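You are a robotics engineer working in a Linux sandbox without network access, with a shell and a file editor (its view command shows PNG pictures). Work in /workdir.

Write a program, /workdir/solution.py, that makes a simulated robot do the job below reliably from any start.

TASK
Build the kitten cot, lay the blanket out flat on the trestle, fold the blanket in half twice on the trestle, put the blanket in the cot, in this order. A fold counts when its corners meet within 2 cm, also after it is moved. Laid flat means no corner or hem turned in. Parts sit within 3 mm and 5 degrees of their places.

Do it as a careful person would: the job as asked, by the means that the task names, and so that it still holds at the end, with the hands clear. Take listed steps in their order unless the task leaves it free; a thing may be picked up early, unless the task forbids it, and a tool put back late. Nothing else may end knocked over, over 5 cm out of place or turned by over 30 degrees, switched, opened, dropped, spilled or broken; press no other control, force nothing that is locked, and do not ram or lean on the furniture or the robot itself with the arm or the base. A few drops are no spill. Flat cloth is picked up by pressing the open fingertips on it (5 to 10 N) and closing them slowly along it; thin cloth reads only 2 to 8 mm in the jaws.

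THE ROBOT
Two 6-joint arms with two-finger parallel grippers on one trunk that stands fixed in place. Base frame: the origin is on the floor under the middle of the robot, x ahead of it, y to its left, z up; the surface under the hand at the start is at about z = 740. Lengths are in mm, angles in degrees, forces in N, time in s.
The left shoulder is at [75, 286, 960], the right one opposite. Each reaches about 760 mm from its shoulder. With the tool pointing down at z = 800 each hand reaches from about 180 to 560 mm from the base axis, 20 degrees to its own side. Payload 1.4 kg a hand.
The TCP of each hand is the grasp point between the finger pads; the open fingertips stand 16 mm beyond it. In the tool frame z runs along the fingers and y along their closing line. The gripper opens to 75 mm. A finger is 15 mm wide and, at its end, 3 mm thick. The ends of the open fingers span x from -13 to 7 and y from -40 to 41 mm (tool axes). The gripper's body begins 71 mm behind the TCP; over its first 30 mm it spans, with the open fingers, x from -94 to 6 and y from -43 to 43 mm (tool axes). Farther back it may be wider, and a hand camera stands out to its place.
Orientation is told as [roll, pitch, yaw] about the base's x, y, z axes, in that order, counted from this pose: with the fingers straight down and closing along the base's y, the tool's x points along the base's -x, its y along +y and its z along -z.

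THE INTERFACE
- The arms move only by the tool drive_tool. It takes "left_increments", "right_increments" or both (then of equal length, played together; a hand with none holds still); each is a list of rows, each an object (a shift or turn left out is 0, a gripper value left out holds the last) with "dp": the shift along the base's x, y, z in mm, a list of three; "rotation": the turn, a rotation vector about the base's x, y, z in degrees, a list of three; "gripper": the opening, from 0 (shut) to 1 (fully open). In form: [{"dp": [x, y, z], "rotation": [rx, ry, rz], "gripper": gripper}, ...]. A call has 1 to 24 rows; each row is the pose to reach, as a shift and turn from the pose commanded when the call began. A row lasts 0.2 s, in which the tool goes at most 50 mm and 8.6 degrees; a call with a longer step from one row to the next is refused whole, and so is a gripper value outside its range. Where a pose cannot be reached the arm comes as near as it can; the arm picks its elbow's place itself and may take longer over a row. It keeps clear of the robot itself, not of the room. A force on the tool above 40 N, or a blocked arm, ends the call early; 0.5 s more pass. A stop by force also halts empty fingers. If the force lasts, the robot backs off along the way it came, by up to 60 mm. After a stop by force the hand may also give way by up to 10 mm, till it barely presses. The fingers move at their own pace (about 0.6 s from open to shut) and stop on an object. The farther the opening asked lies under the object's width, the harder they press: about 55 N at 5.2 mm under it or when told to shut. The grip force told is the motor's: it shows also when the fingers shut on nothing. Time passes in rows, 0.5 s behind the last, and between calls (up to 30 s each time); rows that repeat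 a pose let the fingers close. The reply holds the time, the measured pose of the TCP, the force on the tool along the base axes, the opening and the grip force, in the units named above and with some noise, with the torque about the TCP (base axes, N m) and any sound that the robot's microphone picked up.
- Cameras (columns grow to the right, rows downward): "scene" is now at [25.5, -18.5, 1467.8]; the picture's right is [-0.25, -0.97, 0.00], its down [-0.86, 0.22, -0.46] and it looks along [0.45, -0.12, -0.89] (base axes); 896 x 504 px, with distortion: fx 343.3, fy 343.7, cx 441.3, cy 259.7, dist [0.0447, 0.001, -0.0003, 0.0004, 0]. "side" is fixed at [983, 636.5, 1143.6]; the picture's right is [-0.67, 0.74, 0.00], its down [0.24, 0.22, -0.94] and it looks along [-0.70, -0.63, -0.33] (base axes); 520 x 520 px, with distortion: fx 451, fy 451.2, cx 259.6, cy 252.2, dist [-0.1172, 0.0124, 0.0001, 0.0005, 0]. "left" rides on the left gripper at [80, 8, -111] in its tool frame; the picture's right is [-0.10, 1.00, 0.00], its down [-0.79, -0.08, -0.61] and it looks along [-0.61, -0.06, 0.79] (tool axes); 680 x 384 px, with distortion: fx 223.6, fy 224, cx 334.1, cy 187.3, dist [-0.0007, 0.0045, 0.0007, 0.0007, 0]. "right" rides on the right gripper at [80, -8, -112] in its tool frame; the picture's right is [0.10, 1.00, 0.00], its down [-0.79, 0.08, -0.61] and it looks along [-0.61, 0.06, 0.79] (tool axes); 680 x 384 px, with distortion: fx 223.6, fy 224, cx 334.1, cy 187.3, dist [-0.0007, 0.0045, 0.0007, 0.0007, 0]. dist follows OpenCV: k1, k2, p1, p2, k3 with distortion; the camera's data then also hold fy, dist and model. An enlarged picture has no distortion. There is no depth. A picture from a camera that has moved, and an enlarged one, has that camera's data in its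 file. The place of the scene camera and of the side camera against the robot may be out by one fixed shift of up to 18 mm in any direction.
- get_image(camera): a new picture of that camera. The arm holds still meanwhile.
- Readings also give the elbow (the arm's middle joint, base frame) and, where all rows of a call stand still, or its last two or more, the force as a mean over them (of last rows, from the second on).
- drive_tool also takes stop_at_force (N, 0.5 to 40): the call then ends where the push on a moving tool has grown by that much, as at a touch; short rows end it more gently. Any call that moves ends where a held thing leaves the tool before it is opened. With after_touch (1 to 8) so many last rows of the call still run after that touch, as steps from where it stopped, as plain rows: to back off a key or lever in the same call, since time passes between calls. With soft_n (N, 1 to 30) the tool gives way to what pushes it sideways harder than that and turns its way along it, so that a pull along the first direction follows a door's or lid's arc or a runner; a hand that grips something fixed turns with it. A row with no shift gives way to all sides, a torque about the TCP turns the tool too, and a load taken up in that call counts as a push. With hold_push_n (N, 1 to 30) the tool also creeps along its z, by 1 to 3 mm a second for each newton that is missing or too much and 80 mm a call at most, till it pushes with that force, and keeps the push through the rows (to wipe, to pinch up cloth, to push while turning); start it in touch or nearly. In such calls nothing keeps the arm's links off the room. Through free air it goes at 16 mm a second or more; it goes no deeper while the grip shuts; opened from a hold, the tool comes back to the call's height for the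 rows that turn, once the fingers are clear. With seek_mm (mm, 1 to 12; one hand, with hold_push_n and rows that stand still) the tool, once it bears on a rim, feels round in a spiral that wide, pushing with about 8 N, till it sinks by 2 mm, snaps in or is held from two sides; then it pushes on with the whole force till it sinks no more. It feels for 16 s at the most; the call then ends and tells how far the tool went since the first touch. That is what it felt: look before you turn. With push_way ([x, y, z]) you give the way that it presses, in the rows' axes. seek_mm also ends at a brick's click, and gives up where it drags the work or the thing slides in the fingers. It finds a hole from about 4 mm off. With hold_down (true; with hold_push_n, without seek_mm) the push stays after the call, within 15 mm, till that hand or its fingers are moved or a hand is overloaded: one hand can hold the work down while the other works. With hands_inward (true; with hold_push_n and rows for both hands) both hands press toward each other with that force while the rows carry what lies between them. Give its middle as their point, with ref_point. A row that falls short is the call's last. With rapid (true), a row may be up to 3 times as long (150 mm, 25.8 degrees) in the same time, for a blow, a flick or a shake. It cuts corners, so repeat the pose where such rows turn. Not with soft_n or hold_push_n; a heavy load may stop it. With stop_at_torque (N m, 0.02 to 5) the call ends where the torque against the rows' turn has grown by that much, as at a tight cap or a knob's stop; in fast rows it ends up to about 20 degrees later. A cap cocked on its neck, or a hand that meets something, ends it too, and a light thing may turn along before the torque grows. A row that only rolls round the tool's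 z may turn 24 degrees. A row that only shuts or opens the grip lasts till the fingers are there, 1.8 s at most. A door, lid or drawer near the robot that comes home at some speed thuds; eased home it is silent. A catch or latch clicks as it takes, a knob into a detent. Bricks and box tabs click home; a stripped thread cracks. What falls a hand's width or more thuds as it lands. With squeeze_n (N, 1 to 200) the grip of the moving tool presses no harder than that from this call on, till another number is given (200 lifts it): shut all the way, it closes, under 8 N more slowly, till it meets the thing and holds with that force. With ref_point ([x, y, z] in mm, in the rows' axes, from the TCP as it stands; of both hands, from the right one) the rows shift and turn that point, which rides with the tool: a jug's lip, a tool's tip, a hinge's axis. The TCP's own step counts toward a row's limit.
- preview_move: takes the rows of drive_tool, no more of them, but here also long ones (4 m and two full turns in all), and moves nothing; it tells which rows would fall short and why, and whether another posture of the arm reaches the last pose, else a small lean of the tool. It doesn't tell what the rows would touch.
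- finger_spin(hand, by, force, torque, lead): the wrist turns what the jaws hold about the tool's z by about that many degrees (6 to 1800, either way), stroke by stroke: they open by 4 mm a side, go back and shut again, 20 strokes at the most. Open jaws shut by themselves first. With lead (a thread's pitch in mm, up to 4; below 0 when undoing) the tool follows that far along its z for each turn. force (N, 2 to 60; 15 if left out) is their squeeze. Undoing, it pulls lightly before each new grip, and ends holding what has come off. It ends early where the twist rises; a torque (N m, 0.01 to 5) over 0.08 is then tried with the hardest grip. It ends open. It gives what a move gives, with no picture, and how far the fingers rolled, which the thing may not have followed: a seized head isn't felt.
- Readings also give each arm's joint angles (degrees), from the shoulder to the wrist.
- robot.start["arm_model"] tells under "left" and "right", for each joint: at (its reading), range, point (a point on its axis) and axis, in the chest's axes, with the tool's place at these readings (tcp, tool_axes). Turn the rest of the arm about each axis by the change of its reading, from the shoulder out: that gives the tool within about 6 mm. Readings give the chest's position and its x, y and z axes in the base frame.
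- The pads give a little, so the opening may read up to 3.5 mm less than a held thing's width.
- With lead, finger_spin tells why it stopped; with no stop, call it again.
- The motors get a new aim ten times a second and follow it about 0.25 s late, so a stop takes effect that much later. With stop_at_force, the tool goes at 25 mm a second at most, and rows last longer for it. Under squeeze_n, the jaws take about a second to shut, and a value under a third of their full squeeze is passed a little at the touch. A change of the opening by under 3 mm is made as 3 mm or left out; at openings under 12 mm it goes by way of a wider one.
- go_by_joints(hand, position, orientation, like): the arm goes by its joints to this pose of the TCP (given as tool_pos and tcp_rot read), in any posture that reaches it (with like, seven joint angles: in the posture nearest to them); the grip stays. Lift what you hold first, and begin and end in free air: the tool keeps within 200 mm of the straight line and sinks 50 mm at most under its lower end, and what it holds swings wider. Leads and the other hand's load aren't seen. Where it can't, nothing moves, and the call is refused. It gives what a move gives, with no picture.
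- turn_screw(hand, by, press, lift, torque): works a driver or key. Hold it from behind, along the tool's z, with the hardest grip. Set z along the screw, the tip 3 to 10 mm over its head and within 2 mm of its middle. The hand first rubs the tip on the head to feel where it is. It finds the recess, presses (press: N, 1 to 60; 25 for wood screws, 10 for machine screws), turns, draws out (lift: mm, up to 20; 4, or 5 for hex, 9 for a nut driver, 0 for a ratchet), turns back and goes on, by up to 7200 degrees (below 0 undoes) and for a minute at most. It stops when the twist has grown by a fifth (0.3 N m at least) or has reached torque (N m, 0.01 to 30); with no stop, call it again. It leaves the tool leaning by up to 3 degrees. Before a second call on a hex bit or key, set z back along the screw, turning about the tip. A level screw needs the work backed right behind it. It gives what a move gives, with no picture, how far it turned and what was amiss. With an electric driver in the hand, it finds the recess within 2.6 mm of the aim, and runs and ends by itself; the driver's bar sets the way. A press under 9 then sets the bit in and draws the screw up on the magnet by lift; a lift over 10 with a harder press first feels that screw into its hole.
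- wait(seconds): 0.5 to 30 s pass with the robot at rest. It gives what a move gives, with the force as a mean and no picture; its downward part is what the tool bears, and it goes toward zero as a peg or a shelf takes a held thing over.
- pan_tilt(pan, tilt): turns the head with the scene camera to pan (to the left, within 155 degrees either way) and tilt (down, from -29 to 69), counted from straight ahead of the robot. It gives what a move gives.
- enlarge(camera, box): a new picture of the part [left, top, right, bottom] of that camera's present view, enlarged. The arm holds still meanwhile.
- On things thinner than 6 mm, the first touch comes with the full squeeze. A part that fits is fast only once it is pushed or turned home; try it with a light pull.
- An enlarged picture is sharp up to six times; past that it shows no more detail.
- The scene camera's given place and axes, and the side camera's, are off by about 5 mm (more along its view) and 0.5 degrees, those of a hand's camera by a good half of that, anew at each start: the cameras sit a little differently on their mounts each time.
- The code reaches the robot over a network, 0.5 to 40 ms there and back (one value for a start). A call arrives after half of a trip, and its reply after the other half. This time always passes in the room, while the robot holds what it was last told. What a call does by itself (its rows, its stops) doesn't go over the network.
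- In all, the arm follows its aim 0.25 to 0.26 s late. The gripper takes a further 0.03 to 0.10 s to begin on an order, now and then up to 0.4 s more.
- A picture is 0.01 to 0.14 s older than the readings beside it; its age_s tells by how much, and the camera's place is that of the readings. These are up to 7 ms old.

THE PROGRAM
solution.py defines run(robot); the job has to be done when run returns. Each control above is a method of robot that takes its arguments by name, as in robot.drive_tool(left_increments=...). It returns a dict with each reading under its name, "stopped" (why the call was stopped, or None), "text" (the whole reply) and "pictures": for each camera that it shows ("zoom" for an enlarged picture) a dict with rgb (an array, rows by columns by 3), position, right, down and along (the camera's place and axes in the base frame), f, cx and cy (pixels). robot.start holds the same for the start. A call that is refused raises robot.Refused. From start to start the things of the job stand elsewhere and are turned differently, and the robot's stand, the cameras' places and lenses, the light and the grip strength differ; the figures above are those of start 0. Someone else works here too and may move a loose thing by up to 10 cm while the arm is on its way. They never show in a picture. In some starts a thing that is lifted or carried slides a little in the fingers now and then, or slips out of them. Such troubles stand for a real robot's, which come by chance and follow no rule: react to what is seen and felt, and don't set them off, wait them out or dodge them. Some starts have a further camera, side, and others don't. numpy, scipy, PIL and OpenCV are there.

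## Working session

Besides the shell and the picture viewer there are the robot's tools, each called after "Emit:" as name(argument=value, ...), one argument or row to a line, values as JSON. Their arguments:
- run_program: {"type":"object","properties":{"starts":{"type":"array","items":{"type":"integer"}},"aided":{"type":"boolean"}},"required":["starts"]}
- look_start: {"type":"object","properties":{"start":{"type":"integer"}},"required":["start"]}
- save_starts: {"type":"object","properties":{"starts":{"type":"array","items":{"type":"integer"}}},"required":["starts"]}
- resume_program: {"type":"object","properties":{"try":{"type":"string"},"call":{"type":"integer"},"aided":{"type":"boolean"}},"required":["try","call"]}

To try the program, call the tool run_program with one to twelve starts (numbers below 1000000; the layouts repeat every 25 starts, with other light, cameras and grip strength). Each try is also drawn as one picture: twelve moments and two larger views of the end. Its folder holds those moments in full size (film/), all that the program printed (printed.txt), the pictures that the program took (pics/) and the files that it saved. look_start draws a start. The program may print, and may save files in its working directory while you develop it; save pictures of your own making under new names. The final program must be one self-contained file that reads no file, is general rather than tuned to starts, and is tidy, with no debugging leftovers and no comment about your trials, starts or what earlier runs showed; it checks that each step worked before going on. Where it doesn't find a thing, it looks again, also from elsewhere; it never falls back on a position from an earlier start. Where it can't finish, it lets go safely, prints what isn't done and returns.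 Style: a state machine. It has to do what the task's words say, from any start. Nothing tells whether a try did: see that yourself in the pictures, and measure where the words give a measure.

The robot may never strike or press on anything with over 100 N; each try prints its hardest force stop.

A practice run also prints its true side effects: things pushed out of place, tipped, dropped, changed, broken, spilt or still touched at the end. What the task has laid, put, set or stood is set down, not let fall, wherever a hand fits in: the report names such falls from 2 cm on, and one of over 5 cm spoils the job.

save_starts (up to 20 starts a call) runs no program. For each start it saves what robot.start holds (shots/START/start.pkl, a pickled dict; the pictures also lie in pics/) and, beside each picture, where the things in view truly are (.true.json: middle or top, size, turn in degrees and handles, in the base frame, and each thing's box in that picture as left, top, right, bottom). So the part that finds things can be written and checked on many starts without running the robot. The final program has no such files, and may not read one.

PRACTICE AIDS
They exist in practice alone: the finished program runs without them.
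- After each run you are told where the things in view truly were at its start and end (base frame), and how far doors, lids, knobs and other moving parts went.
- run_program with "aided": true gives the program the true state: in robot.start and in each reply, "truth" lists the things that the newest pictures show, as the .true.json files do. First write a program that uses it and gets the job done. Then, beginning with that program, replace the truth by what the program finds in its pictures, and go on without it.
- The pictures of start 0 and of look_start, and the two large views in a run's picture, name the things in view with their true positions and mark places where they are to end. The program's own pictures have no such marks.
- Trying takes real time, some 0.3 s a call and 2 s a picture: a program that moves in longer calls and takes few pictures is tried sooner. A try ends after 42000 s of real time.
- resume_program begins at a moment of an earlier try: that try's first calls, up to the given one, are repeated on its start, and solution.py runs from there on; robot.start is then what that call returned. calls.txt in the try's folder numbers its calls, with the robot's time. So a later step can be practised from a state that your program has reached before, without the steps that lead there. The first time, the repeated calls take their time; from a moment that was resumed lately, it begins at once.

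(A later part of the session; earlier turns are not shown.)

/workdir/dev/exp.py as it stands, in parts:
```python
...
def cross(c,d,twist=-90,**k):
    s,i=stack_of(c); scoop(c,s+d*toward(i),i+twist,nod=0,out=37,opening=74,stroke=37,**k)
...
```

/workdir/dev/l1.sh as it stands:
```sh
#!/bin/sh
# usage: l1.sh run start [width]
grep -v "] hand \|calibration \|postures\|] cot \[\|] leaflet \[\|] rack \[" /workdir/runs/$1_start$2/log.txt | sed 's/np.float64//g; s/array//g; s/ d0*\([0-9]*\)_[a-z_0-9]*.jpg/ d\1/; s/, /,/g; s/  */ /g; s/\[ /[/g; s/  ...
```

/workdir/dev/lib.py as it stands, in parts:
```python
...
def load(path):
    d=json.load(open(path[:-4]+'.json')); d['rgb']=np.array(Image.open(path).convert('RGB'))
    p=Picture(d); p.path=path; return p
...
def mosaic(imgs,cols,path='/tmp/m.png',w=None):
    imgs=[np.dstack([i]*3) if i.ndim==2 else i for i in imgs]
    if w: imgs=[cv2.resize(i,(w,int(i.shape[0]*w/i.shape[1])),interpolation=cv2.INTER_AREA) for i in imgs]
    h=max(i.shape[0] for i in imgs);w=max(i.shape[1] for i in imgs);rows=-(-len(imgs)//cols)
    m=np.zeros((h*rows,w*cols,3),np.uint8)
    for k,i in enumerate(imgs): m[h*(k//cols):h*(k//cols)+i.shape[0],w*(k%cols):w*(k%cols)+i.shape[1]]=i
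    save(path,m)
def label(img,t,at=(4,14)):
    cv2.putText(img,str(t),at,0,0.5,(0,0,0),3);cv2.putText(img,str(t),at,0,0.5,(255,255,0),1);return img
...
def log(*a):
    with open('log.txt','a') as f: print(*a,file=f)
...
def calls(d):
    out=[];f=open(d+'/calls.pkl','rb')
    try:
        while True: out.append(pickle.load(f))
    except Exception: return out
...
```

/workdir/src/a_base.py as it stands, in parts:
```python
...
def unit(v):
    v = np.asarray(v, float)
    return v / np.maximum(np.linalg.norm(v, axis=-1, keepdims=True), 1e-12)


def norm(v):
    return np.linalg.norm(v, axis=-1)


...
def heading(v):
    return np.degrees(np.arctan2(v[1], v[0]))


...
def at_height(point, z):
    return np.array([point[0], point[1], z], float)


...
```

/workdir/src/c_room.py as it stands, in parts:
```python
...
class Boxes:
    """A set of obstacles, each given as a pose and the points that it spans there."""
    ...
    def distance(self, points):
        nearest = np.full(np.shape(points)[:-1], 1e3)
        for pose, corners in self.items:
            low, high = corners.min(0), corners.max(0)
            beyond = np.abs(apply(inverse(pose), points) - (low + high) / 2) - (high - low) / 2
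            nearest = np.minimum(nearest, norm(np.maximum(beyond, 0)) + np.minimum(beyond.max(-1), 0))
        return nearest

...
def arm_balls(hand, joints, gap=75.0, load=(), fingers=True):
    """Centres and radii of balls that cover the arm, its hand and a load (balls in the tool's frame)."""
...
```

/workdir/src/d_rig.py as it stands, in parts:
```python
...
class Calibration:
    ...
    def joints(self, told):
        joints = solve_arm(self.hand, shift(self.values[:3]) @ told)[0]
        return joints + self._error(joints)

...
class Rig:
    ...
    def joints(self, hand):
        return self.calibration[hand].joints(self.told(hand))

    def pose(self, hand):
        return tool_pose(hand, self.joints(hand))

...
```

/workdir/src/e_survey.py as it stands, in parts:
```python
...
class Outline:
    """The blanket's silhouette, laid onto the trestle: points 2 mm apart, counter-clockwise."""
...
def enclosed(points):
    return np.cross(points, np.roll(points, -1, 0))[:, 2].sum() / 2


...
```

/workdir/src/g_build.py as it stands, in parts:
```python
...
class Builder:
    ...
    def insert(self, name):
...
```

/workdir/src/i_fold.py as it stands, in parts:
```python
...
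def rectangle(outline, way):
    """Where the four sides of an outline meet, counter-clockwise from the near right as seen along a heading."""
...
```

View /tmp/m.png

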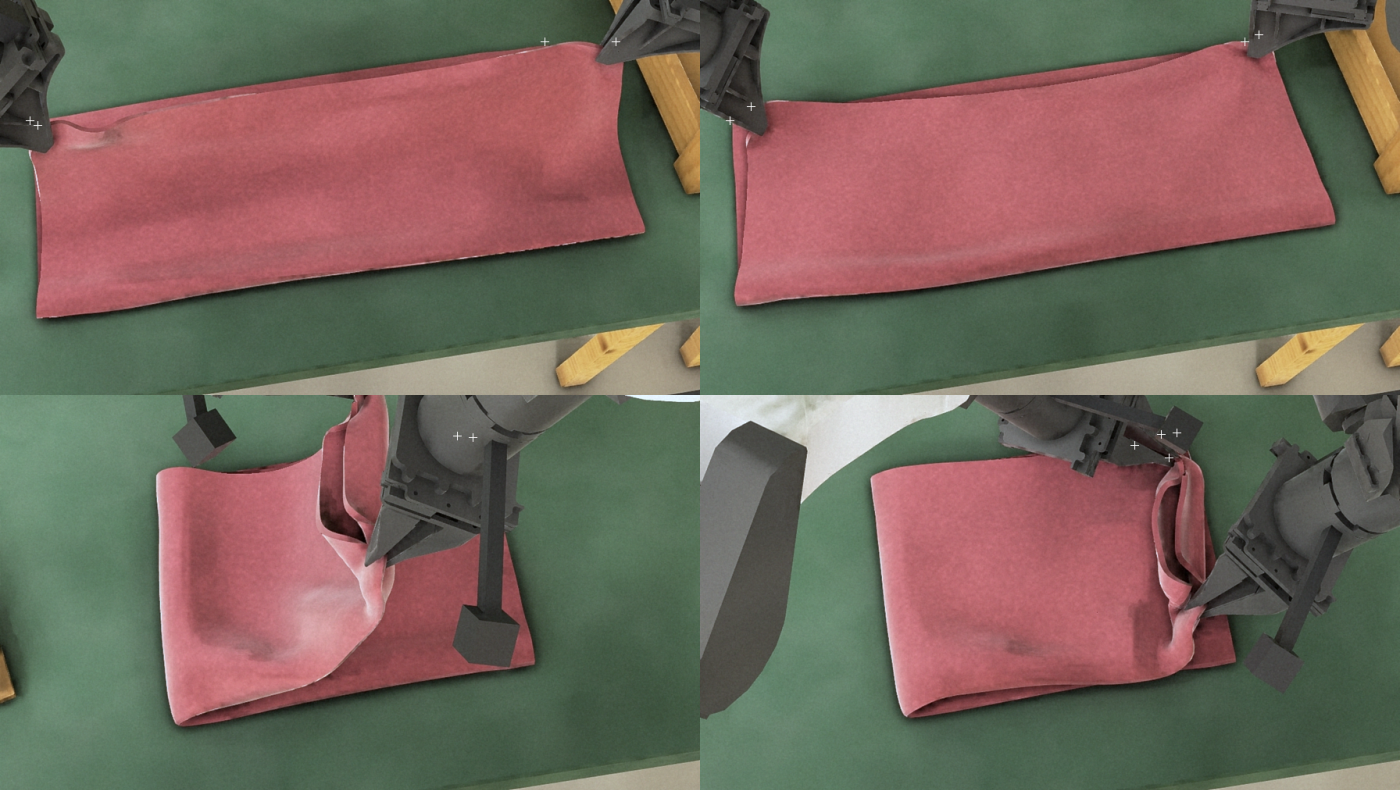

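```bash
cd /workdir; cat > /tmp/c.py <<'E'
import sys; sys.path.insert(0,'/workdir/dev')
from lib import *
import lib
lib.trace=lambda *a,**k:None
rows=[]
for d in sorted(glob.glob('runs/0*_start*')):
    off=None; flat=None
    for f in sorted(glob.glob(d+'/o[0-9]*.pkl')):
        n,pts,T=pickle.load(open(f,'rb'))
        if T is None: continue
        C=np.array(T['own_corners'],float); o=Outline.__new__(Outline); o.points=pts; a=enclosed(pts)/LONG/SHORT
        if a>0.95 and T['lies_open']>0.97:
            R=rectangle(o,-8); ids=[int(np.argmin(norm(C-r))) for r in R]; off=(C[ids]-R)[1:3,:2].mean(0); flat=C[ids]
        elif flat is not None and 0.47<a<0.58 and C[:,2].max()<775:
            C=C[ids]; C[:,:2]-=off
            if norm(C[0]-C[1])>70 or norm(C[2]-C[3])>70: continue
            v=unit(at_height(C[2]-C[1],0)); u=np.cross(v,EZ); L=(pts-C[1])@np.array([u,v]).T; W=(C[2]-C[1])@v
            near=L[L[:,0]<-120]; cr=lambda y:-np.min(near[np.abs(near[:,1]-y)<8][:,0])
            far=L[L[:,0]>-60]; hm=lambda y:np.max(far[np.abs(far[:,1]-y)<8][:,0])
            r=[norm(flat[0]-flat[1]),cr(25),(C[0]-C[1])@u,C[0,2]-740,norm(flat[3]-flat[2]),cr(W-35),(C[3]-C[2])@u,C[3,2]-740,cr(W/2),hm(W/2)]
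            rows.append(r); print(d[5:],np.round(r).astype(int),int(2*r[1]+r[2]),int(2*r[5]+r[6])); flat=None
E
python3 /tmp/c.py
```

```text
Traceback (most recent call last):
  File "/tmp/c.py", line 20, in <module>
    r=[norm(flat[0]-flat[1]),cr(25),(C[0]-C[1])@u,C[0,2]-740,norm(flat[3]-flat[2]),cr(W-35),(C[3]-C[2])@u,C[3,2]-740,cr(W/2),hm(W/2)]
                             ~~^^^^
  File "/tmp/c.py", line 18, in <lambda>
    near=L[L[:,0]<-120]; cr=lambda y:-np.min(near[np.abs(near[:,1]-y)<8][:,0])
                                      ~~~~~~^^^^^^^^^^^^^^^^^^^^^^^^^^^^^^^^^^
ValueError: zero-size array to reduction operation minimum which has no identity
```

```bash
cd /workdir; sed -i 's/near=L\[L\[:,0\]<-120\]; cr=lambda y:-np.min(near\[np.abs(near\[:,1\]-y)<8\]\[:,0\])/near=L[L[:,0]<-120]; cr=lambda y:-np.min(near[np.abs(near[:,1]-y)<8][:,0],initial=0)/; s/\[:,0\])$/[:,0],initial=-99)/' /tmp/c.py; python3 /tmp/c.py
```

```text
019_start1 [389   0   7  18 362   0   0  11   0 177] 7 0
024_start1 [389   0   7  16 362   0  -4  10   0 176] 7 -3
025_start1 [389 214   0   8 362 203  10  16 214 -15] 428 416
055_start1 [390 200   3   9 385 187   7  25 202  -2] 403 381
055_start10 [385 192  26   3 389 191  12   8 184   6] 409 393
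055_start13 [386 190   6   3 390 191  13  17 195   2] 386 394
055_start19 [393 189   8  19 391 185  20  11 192   2] 384 390
055_start2 [389 206  -4   4 387 190  10   6 202  -1] 407 388
055_start7 [394 189  11  12 394 185  30  15 181  12] 388 400
```

```bash
cd /workdir; for s in 1 2 7 10 13 19; do echo "== $s $(ls runs/055_start$s/pics | grep -c side)"; sh dev/l1.sh 055 $s 330 | awk '/STATE TUCK/{f=1} f' | grep "STATE TUCK\|pressed\|pinched" | sed 's/\[44,16,8,0.5,0,12,5\]//' | cut -c1-230; done; cat dev/exp.py | head -120; python3 - <<'E'
import sys; sys.path.insert(0,'/workdir/dev')
from lib import *
ims=[]
for s in (1,2,10,13,19):
    f=sorted(glob.glob(f'runs/055_start{s}/d*_pinched.jpg'))[-1]; z=sorted(glob.glob(f'runs/055_start{s}/d*_zoom.jpg'))[-2]
    ims.append(np.concatenate([cv2.resize(np.array(Image.open(z)),(300,300)),cv2.resize(np.array(Image.open(f)),(300,233))]))
mosaic(ims,5)
E
```

```text
== 1 2
260 464s STATE TUCK_IN 
262 470s pressed [(([-0.3,-1.3,-2.2]),([-0. , 0.3,-1.]))] 
265 476s pinched  [('r',8.3,([-4, 5,40]))] CORNER [[-10,-12,6],[-11,-20,17],[-14,1,38],[-30,-20,-37]] d50
== 2 2
330 656s STATE TUCK_IN 
334 668s pressed [(([-0.3,-2.9,-0.2]),([0. , 0.3,-1.]))] 
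337 678s pinched  [('r',7.2,([-4, 2,39]))] CORNER [[0,3,18],[0,-19,-6],[0,24,38],[4,-32,-36]] d63
== 7 2
411 836s STATE TUCK_IN 
415 847s pressed [(([-2. ,-1.8,-0.8]),([-0. , 0.3,-1.]))] 
418 852s pinched  [('r',8.4,([-5, 0,40]))] CORNER [[-3,-5,2],[-5,-18,0],[-9,-32,17]] d78
== 10 2
404 776s STATE TUCK_IN 
408 789s pressed [(([-0.1,-2.3,-2.1]),([-0. , 0.3,-1.]))] 
411 795s pinched  [('r',8.4,([-6, 1,42]))] CORNER [[-2,-19,0],[-5,-20,14],[-30,0,-32],[-14,-3,48]] d75
== 13 2
375 601s STATE TUCK_IN 
377 607s pressed [(([0.5,-3.2,-2.8]),([-0. , 0.3,-1.]))] 
380 613s pinched  [('r',9.6,([-3, 1,41]))] CORNER [[-13,-12,1],[-16,-19,6],[-22,-29,29],[-22,-6,52]] d73
== 19 2
362 702s STATE TUCK_IN 
366 714s pressed [(([-0.7, 0.3, 0.1]),([-0. , 0.3,-1.]))] 
369 724s pinched  [('r',7.4,([-4, 4,39]))] CORNER [[-7,-11,14],[-9,-12,15],[-10,4,33],[-27,-6,-36]] d70
from lib import *
def resumed(robot,run,call):
    return restore(robot,f'/workdir/runs/{run}_start{start_no()}/cp{call}.pkl')
def pop():
    L=open('/workdir/dev/queue.txt').read().strip().split('\n'); open('/workdir/dev/queue.txt','w').write('\n'.join(L[1:])); log('BEGIN',time.ctime(),L[0]); return L[0]
def true_corners(): return np.array(SPY[0].T['blanket']['own_corners'],float)
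def state(c,tag):
    """offsets from the bottom corner: along the long side outward, across outward, height"""
    o=c.look(); C=true_corners(); way=c.way() if tag!='COT' else heading(c.scene.cot[:3,0]); R=rectangle(o,way); sides=norm(np.roll(R,-1,0)-R).astype(int)
    u=unit(R[1]+R[0]-R[2]-R[3]); A=np.array([u,np.cross(EZ,u),EZ]).T; rel=lambda i,j:((C[c.ids[i]]-at_height(C[c.ids[j]],740))@A).round().astype(int).tolist()
    if tag=='FLAT': c.ids=[int(np.argmin(norm(C-r))) for r in R]; log('FOLD0',sides,[int(norm((C[i]-r)[:2])) for i,r in zip(c.ids,R)]); return R
    if tag=='1': log('FOLD1',sides,'A',rel(3,2),'B',rel(0,1))
    else: log('FOLD'+tag,sides,rel(0,1),rel(3,1),rel(2,1),'max',int(max(norm((a-b)[:2]) for a in C for b in C)))
    ps=[c.rig.close_up(R[k]+block((-75,45),(-60,60),[10])+(0,15*s,0),0) for k,s in ((1,1),(2,-1))[:1+(tag=='1')]] if tag!='COT' else [c.rig.close_up(C.mean(0)+block((-60,60),(-60,60),[0]),0)]
    pickle.dump((tag,[{**p.__dict__,'rgb':u8(p)} for p in [o.picture]+ps],R,C[c.ids]),open(f'z{SPY[0].n:03d}.pkl','wb')); trace('zoom',img=np.concatenate([u8(p) for p in ps],1))
    return R
def peek(c,at,hand='right',r=55):
    s=SPY[0]; ims=[]
    side=pickle.load(open(f'/workdir/shots/{start_no()}/start.pkl','rb'))['pictures'].get('side')
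    if side:
        p=Picture(side); u=p.pixels(at+25*EZ); k=r*1.5*p.focal[0]/norm(p.eye-at)
        ims.append(cv2.resize(np.asarray(s.enlarge(camera='side',box=[int(v) for v in np.r_[u-k,u+k]])['pictures']['zoom']['rgb']).astype(np.uint8),(360,360),interpolation=cv2.INTER_AREA))
    ims.append(cv2.resize(np.asarray(s.enlarge(camera=hand,box=[250,130,430,270])['pictures']['zoom']['rgb']).astype(np.uint8),(360,280)))
    return np.concatenate(ims,0)
def scoop(c,stack,inward,nod=30,out=16,opening=66,stroke=10,press=8,hand='right',see=True,care=(1,0.7,4),slide=0):
    rig=c.rig; point=at_height(stack,740)-out*toward(inward); ims=[]
    st=[Station(point+85*EZ,inward,nod,(0.4,0.2,0.4),FREE,opening,6,-opening/2),Station(point+2*EZ,inward,nod,care,pinching(nod),opening,2,-opening/2,0)]
    paths,flips=c.plan({hand:st}); down=paths[hand][1]; outer=apply(inverse(down),point+2*EZ)
    way=unit(at_height(tip(down)-point,0))
    def rep(t):
        if see: ims.append(peek(c,stack,hand))
        Pp=rig.pose(hand); o=apply(Pp,TIP+(outer-TIP)*rig.gap(hand)/opening); A=turn(EZ,heading(way))
        log(t,'gap',rig.gap(hand),'outer',((o-point)@A).round(),'nod',round(np.degrees(np.arcsin(-np.sign(outer[1])*Pp[2,1]))),'C',((true_corners()[c.ids][[1,0,3,2]]-o)@A).astype(int).tolist())
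    rig.travel({hand:paths[hand][0]},c.scene.boxes(),{hand:opening},more=True)
    rig.move({hand:shift(22*EZ)@down}); rig.move({hand:down},bias=rig.sag([hand]),more=True)
    free={hand:rig.bias[hand]}; log('way',heading(way)-inward,down[:3,2])
    rig.stay([hand],bias={hand:rig.lean(hand,-press*EZ)},rows=2); rep('pressed')
    shut=shift(point+2*EZ-tip(down)+(slide+stroke)*way)@down
    if slide: down=shift(slide*way)@down; rig.move({hand:down},rows=6); rep('slid')
    for a,b in ((0,.35),(.35,.6),(.6,1)) if see else ((0,1),):
        rig.move({hand:blend(down,shut,b)},{hand:(opening*(1-a),opening*(1-b))},rows=int(9*(b-a))); rep('closing')
    rig.move({hand:shift(45*EZ)@shut},bias=free,pace=0.5); see=True; rep('lifted')
    trace('scoop',img=np.concatenate(ims,1)); c.flips.update(flips)
def stack_of(c):
    R=rectangle(c.look(),c.way()); return R[1],heading(unit(R[0]-R[1])+unit(R[2]-R[1]))
def cross(c,d,twist=-90,**k):
    s,i=stack_of(c); scoop(c,s+d*toward(i),i+twist,nod=0,out=37,opening=74,stroke=37,**k)
def edge(c,which,aside,out,nod=5,follow=0.5,**k):
    s,i=stack_of(c); scoop(c,s+aside*toward(i-45*which),i+45*which,nod=nod,out=out,opening=74,stroke=37*(1+follow),**k)
def tuck(robot,run='025',cp=37,**k):
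    g,sc,b,c,home=resumed(robot,run,cp); Q.update(k); F=Folder(c); F.tuck_in(F.corners()); state(c,'COT')
def release(c,closing,steps,hand='right'):
    rig=c.rig; ims=[]; p0=at_height(tip(rig.goal[hand]),740); G=rig.goal[hand].copy(); A=turn(EZ,closing)
    for out,up,nod,gap in steps:
        R=turn(np.cross(toward(closing),EZ),nod)@G[:3,:3]
        rig.move({hand:frame(R,p0-out*toward(closing)+up*EZ-R@TIP)},{hand:(rig.opening[hand],gap)},pace=0.4,rows=4)
        if up<70: ims.append(peek(c,p0,hand,70))
        log('rel',(out,up,nod,gap),'tip',((tip(rig.pose(hand))-p0)@A).round(),'C',((true_corners()[c.ids][[1,0,3,2]]-p0)@A).astype(int).tolist())
    trace('scoop',img=np.concatenate(ims,1)); c.flips={}; state(c,'2')
def corners_now(c):
    SPY[0].enlarge(camera='scene',box=[300,120,700,400]); return true_corners()[c.ids]
def nudge(c,hand,point,move,level=11,press=3,closing=None,opening=0,see=False):
    """slides a pressed fingertip from point by move"""
    rig=c.rig; point=at_height(point,740+level); move=np.r_[move[:2],0.]; closing=c.way() if closing is None else closing
    st=[Station(point+50*EZ,closing,0,(0.2,0.2,0.2),FREE,opening,4),Station(point,closing,0,(0.2,0.7,0.7),FREE,opening,2,0,0)]
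    paths,_=c.plan({hand:st}); down=paths[hand][1]; C0=corners_now(c)
    rig.travel({hand:shift(45*EZ)@down},c.scene.boxes('blanket'),{hand:opening},more=True)
    rig.move({hand:shift(16*EZ)@down}); rig.move({hand:down},bias=rig.sag([hand]),more=True); free={hand:rig.bias[hand]}
    rig.stay([hand],bias={hand:rig.lean(hand,-press*EZ)},rows=2)
    p0=tip(rig.pose(hand)); C1=corners_now(c); got=[]
    for k in range(4):
        left=at_height(p0+move-tip(rig.pose(hand)),0)
        if norm(left)<1.5: break
        rig.move({hand:shift(left)@rig.goal[hand]},rows=3); got.append((tip(rig.pose(hand))-p0).round().astype(int).tolist())
    C2=corners_now(c)
    if see: trace('scoop',img=peek(c,point,hand))
    off=at_height(tip(rig.pose(hand))-tip(rig.goal[hand]),0)
    rig.move({hand:shift(0.7*off)@rig.goal[hand]},more=True)
    rig.move({hand:shift(45*EZ)@rig.goal[hand]},bias=free,pace=0.5); C3=corners_now(c)
    f=lambda D:D[:,:2].round().astype(int).tolist()
    log('nudge',move[:2],'press',press,'at',(p0-point).round(),'z',down[:3,2],'got',got,'\n   pressed',f(C1-C0),'slid',f(C2-C0),'after',f(C3-C0))
    return C3
def side_view(at,w=170,h=80,size=(640,300)):
    s=SPY[0]; p=Picture(pickle.load(open(f'/workdir/shots/{start_no()}/start.pkl','rb'))['pictures']['side']); u=p.pixels(at); k=np.array([w,h])*p.focal[0]/norm(p.eye-at)
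    return cv2.resize(np.asarray(s.enlarge(camera='side',box=[int(v) for v in np.r_[u-k,u+k]])['pictures']['zoom']['rgb']).astype(np.uint8),size,interpolation=cv2.INTER_AREA)
def offsets(c,tag,way=None):
    C=corners_now(c); A=turn(EZ,c.way(-90) if way is None else way); D=((C-C[1])@A)[[0,3,2]].round().astype(int)
    log(tag,'L1',C[1][:2],'L2,L3,L4',D.tolist(),'e',D[0,0]+D[1,0]-D[2,0],'max',int(max(norm((a-b)[:2]) for a in C for b in C))); return C
def fold2(c,profile=None,release='stroke',see=True,off=22):
    rig=c.rig; corners=rectangle(c.look(),c.way()); drag=np.clip(-170-corners[1,1],30,LONG/2-25)
    fold=Fold(np.roll(corners,1,0),{'left':1,'right':-1},2,drag); ims=[]
    c.take(fold.nips,fold.course()); c.carry(fold.lift,pace=0.4); C=corners_now(c)
    move=at_height(C[1]-fold.ends['left'],0)
    for h in HANDS: fold.ends[h]=fold.ends[h]+move
    at=fold.ends['left']-150*toward(fold.way)+40*EZ
    profile=profile or ((207,181),(116,113),(39,55),(0,26))
    st={h:[Station(fold.ends[h]+off*toward(fold.way-135*side)-back*toward(fold.way)+up*EZ,fold.way+40*side*(1-back/258),-15*(back<80),(0.3,0.3,0.3),opening=20,margin=4,give=0) for back,up in profile] for h,side in fold.sides.items()}
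    paths=c.plan(st,c.flips)[0]
    for k in range(len(profile)):
        rig.move({h:p[k] for h,p in paths.items()},pace=0.4,bias=rig.sag(HANDS,0.7) if k else None)
        if see: ims.append(side_view(at))
    rig.settle(HANDS,5,1); offsets(c,'held'); log('tip',tip(rig.pose('left')))
    if release=='stroke': c.let_go({h:fold.way+45*side for h,side in fold.sides.items()})
    else: release(c,fold)
    ims.append(side_view(at)); C=offsets(c,'released'); ims.append(side_view(C[1]-250*toward(fold.way)+15*EZ,60,28))
    return fold,ims
def shove(c,hand,point,move,level=3,closing=None):
    """pushes sideways with the shut fingers on the trestle"""
    rig=c.rig; point=at_height(point,740+level); closing=heading(move) if closing is None else closing; move=np.r_[move[:2],0.]
    st=[Station(point+50*EZ,closing,0,(1,0.2,0.5),FREE,0,4),Station(point,closing,0,(1,0.7,2),FREE,0,2,0,0)]
    down=c.plan({hand:st})[0][hand][1]
    rig.travel({hand:shift(45*EZ)@down},c.scene.boxes('blanket'),{hand:0},more=True)
    rig.move({hand:shift(16*EZ)@down}); rig.move({hand:down},bias=rig.sag([hand])); rig.settle([hand],1.5,2)
    rig.move({hand:shift(move)@down},pace=0.2); rig.settle([hand],1.5,2); log('shoved',tip(rig.pose(hand))-point); offsets(c,'pushed'); im=side_view(point+move+10*EZ,60,28)
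    rig.move({hand:[down,shift(45*EZ)@down]},pace=0.4); offsets(c,'after'); return [im,side_view(point+move+10*EZ,60,28)]
def sheet(ims,cols=3):
    ims=ims+[ims[0]*0]*(-len(ims)%cols); trace('scoop',img=np.concatenate([np.concatenate(ims[i:i+cols],1) for i in range(0,len(ims),cols)],0))
def hand_view(h,size=(400,300)): return cv2.resize(np.asarray(SPY[0].enlarge(camera=h,box=[230,115,450,280])['pictures']['zoom']['rgb']).astype(np.uint8),size,interpolation=cv2.INTER_AREA)
def efold(c,corners,sides,layers,drag,aside=(25,25),depth=48,nod=0,off=35,low=None,tilt=-15,wide=60,lead=0,see=True,over=0,push=0):
    """edge pinch fold; aside: for side 1, side -1"""
```

View /tmp/m.png

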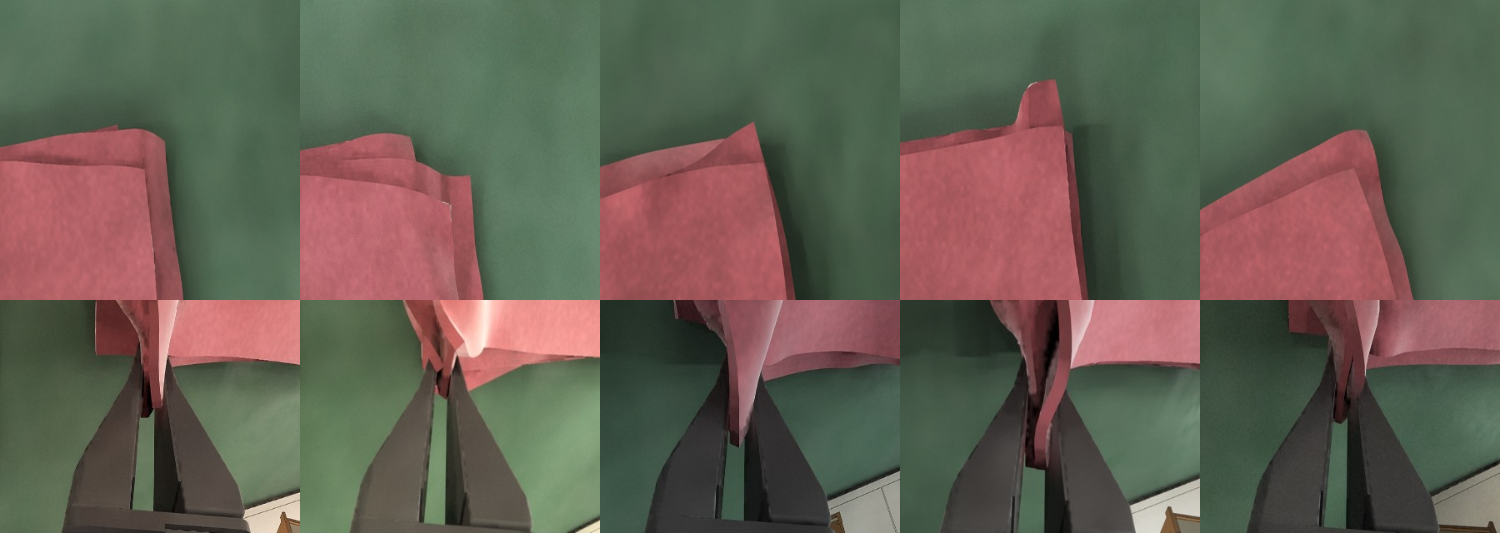

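```bash
cd /workdir; sh dev/l1.sh 055 5 260 | awk '/STATE FOLD_ONCE/{f=1} f' | grep -v "stops so far: [0-9]*,the hardest at [0-9]* N'\]$" | head -12; cat > /tmp/d.py <<'E'
import sys; sys.path.insert(0,'/workdir/dev')
from lib import *
d='runs/055_start5'
cp=sorted(glob.glob(d+'/cp*.pkl'),key=lambda f:int(f.split('cp')[1][:-4]))[-6]; n0=int(cp.split('cp')[1][:-4])
g,j,st=pickle.load(open(cp,'rb')); print(cp,st,g.correction[:3,3],[g.calibration[h].values[:9] for h in HANDS]); print(j.scene.table[:3,3],heading(j.scene.table[:3,0]),j.scene.cot[:3,3],heading(j.scene.cot[:3,0]))
for c in calls(d):
    if n0<c[0]<n0+14 and c[1]=='drive_tool':
        g.reading=c[3]
        for h in HANDS:
            b=arm_balls(h,g.joints(h),g.gap(h)); D=Boxes([(np.eye(4),BEAM)]).distance(b[0])-b[1]; k=np.argmin(D); E=Boxes([(j.scene.cot,p) for p in COT_BOXES]).distance(b[0])-b[1]; e=np.argmin(E)
            print(c[0],h,tip(g.pose(h)),g.pose(h)[:3,2],g.pose(h)[:3,0],c[3][h+'_contact_force'],c[3][h+'_ft_torque'],'beam',k,int(D[k]),b[0][k],'cot',e,int(E[e]))
        print(c[3]['stopped'])
E
python3 /tmp/d.py | cut -c1-260; ls runs/055_start5/film | tail -3
```

```text
541 1173s STATE FOLD_ONCE 
541 1173s misfit [395.5 509.8 397.2 517.5] 6.63 [6.7 7. 7. 0.7] 
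541 1173s fold {'left': 1,'right': -1} {'left': ([487. ,199.3,740.]),'right': ([454.1,-309.4, 740.])} 
 # 542 drive_tool 1179.3 ['stops so far: 1,the hardest at 40 N','stopped in row 24 (right hand): the force on the tool passed its limit at 40 N (the readings are from after the stop); the commanded pose is now the measured one']
543 1180s stand left True ((0.22360679774991543),(0.10000000000000746)) 
544 1180s stand right True ((0.0999999999999659),(0.0)) 
TROUBLE stopped in row 24 (right hand): the force on the tool passed its limit at 40 N (the readings are from after the stop); the commanded pose is now the m [('fold_once',138),('fold_once',109),('fold',83),('take',98),('pinch',110),('move',156),('play',115),
checkpoint 546
546 1184s STATE FOLD_ONCE 
548 1186s blanket 1.03 TRUE [[599,-318,743],[212,-294,751],[235,213,750],[628,197,743]] 1.00 d84
548 1186s misfit [395.4 510. 397.3 517.2] 6.63 [6.7 7.6 7. 0.8] 
548 1186s fold {'left': 1,'right': -1} {'left': ([487. ,199.4,740.]),'right': ([454.1,-309.5, 740.])} 
runs/055_start5/cp541.pkl State.FOLD_ONCE [-12.8  11.9  -1.1] [array([18.7,  2. , -2.1,  0.4,  0. ,  0.5,  3.5, -2.6, -1.5]), array([ 1.3, -2.8, -1.3, -0.4,  0. ,  0.2,  0.6,  0.4, -3. ])]
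[578.   51.6 740. ] -0.4358596801757906 [ 493.5 -474.3  740. ] -91.53973305786012
542 left [251.4 202.8 785.9] [-0.2 -0.2 -1. ] [-0.7 -0.7  0.2] [0.3, 0.5, -0.7] [0.0, -0.01, 0.01] beam 18 43 [213.7 168.3 938. ] cot 18 488
542 right [ 217.3 -286.7  788.4] [-0.1  0.3 -1. ] [-0.5  0.8  0.3] [0.4, 0.9, 0.1] [0.05, 0.01, -0.01] beam 24 22 [ 196.1 -329.9  846.4] cot 33 -2
stopped in row 24 (right hand): the force on the tool passed its limit at 40 N (the readings are from after the stop); the commanded pose is now the measured one
545 left [249.  203.3 829.1] [-0.2 -0.2 -1. ] [-0.7 -0.7  0.2] [-0.1, -0.2, -2.1] [0.0, -0.02, -0.01] beam 27 70 [234.9 220.3 833.5] cot 18 500
545 right [ 217.3 -286.6  788.4] [-0.1  0.3 -1. ] [-0.5  0.8  0.3] [0.4, -0.3, 0.7] [-0.01, -0.02, 0.0] beam 24 22 [ 196.1 -329.8  846.4] cot 33 -2
None
546 left [249.3 203.1 829.2] [-0.2 -0.2 -1. ] [-0.7 -0.7  0.2] [-0.4, -0.9, -1.6] [-0.02, -0.01, 0.0] beam 27 70 [235.2 220.2 833.7] cot 18 500
546 right [ 215.8 -285.9  829.2] [-0.1  0.3 -1. ] [-0.5  0.8  0.3] [-1.1, 0.3, -2.6] [0.01, -0.04, -0.03] beam 24 28 [ 202.5 -324.6  887.3] cot 33 34
None
547 left [291.4 226.3 986.1] [ 0.2 -0.  -1. ] [-0.8 -0.6 -0.1] [-1.4, 2.4, -2.8] [-0.01, -0.01, -0.02] beam 0 88 [  66.4  298.9 1024.6] cot 20 550
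547 right [ 288.2 -286.1  983.7] [ 0.2  0.  -1. ] [-0.9  0.4 -0.2] [-2.6, 0.1, -3.2] [0.03, -0.04, -0.06] beam 0 88 [  66.4 -300.1 1024.6] cot 20 159
None
549 left [251.1 202.9 765. ] [-0.2 -0.2 -1. ] [-0.7 -0.7  0.2] [-0.1, -0.8, 0.3] [0.03, 0.03, 0.04] beam 18 35 [214.6 169.6 917.7] cot 18 485
549 right [ 222.  -278.4  785. ] [-0.1  0.4 -0.9] [-0.4  0.8  0.4] [-5.7, 0.7, 27.6] [-1.89, -2.33, -0.49] beam 24 21 [ 195.1 -324.1  838.3] cot 33 2
None
550 left [250.7 202.7 761. ] [-0.2 -0.2 -1. ] [-0.7 -0.7  0.3] [0.5, 0.1, -0.2] [-0.02, -0.03, -0.02] beam 18 34 [214.9 170.1 914. ] cot 18 485
550 right [ 222.8 -275.2  790.4] [-0.1  0.4 -0.9] [-0.4  0.8  0.4] [-0.1, -0.1, 3.2] [0.09, -0.02, 0.07] beam 24 21 [ 195.8 -322.6  842.3] cot 33 0
stopped in row 2 (right hand): the force on the tool passed its limit at 56 N (the readings are from after the stop); the commanded pose is now the measured one
553 left [248.5 203.4 828.3] [-0.2 -0.2 -1. ] [-0.7 -0.7  0.3] [-0.2, 0.0, -3.0] [-0.03, -0.05, 0.01] beam 27 69 [234.5 220.5 832.7] cot 18 502
553 right [ 223.1 -276.1  790.2] [-0.1  0.4 -0.9] [-0.4  0.8  0.4] [-1.2, -1.0, 0.4] [0.03, 0.05, 0.0] beam 24 22 [ 196.2 -323.2  842.3] cot 33 0
None
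554 left [248.5 203.4 828.1] [-0.2 -0.2 -1. ] [-0.7 -0.7  0.3] [0.3, 0.6, -0.4] [0.01, -0.01, -0.01] beam 27 69 [234.4 220.6 832.5] cot 18 501
554 right [ 222.1 -275.6  830.1] [-0.1  0.4 -0.9] [-0.4  0.8  0.4] [-0.2, 0.4, -1.6] [-0.01, -0.06, 0.01] beam 24 29 [ 203.4 -319.3  882.9] cot 33 30
None
09_889s.png
10_1025s.png
11_1250s.png
```

```bash
cd /workdir; cat > dev/lays.py <<'E'
import sys; sys.path.insert(0,'/workdir/dev')
from lib import *
ims=[]
for d in sorted(glob.glob(f'runs/{sys.argv[1]}_start*'),key=lambda d:int(d.split('start')[1])):
    on=False; span=0
    for l in open(d+'/log.txt'):
        m=re.search(r'\] taut \S+ (\S+)',l)
        if m: span=int(float(m[1]))
        if 'STATE SPREAD' in l: on=True
        m=re.search(r'\] blanket (\S+) .* (d\d+_blanket.jpg)',l)
        if m and on:
            on=False
            if float(m[1])>float(sys.argv[2]): i=np.array(Image.open(d+'/'+m[2])); i=i[:,90:-90]; ims.append(label(cv2.resize(i,(300,300*i.shape[0]//i.shape[1]),interpolation=cv2.INTER_AREA),d.split('start')[1]+' '+m[2][1:4]+f' <{span}> '+m[1]))
print(len(ims)); mosaic(ims,6)
E
python3 dev/lays.py 055 0.85
```

```text
30
```

View /tmp/m.png

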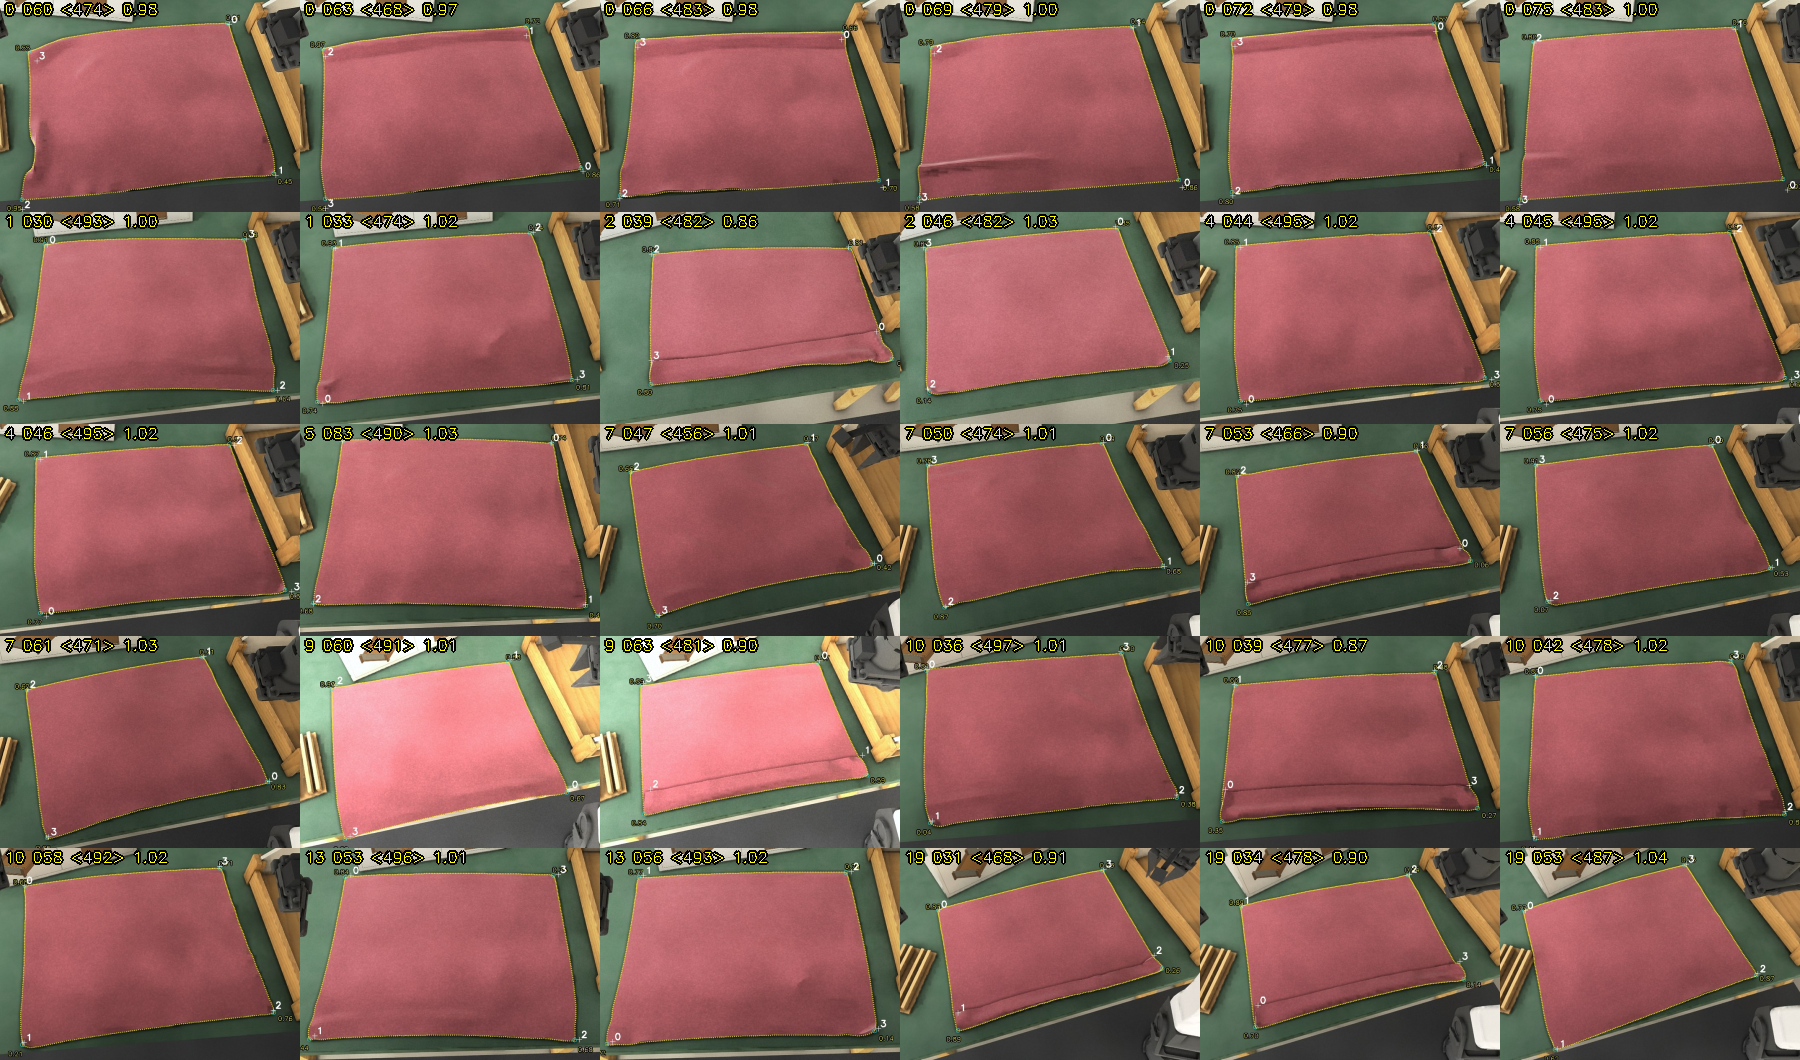

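```bash
cd /workdir; cat > dev/diag.py <<'E'
import sys; sys.path.insert(0,'/workdir/dev')
from lib import *
ims=[]
for d in sorted(glob.glob(f'runs/{sys.argv[1]}_start*'),key=lambda d:int(d.split('start')[1])):
    span=0; last=None
    for l in open(d+'/log.txt'):
        m=re.search(r'\] taut \S+ (\S+)',l)
        if m: span=int(float(m[1]))
        if 'STATE' in l: last=None; span=0
        m=re.search(r'\] trade (\w)',l)
        if m and last is not None: label(last,m[1]+re.search(r'\[([^\]]*) 744',l)[1],(4,30))
        m=re.search(r'\] blanket (\S+) .* (\S+) (d\d+_blanket.jpg)',l)
        if m and span:
            if last is not None: label(last,f'-> {span} {m[2]}',(4,46))
            last=None
            if int(sys.argv[2])<span<int(sys.argv[3]) and float(m[2])<0.66: i=np.array(Image.open(d+'/'+m[3])); i=i[:,90:-90]; last=label(cv2.resize(i,(300,300*i.shape[0]//i.shape[1]),interpolation=cv2.INTER_AREA),d.split('start')[1]+' '+m[3][1:4]+f' <{span}> '+m[1]); ims.append(last)
            span=0
print(len(ims)); mosaic(ims[:42],6)
E
python3 dev/diag.py 055 584 700
```

```text
44
```

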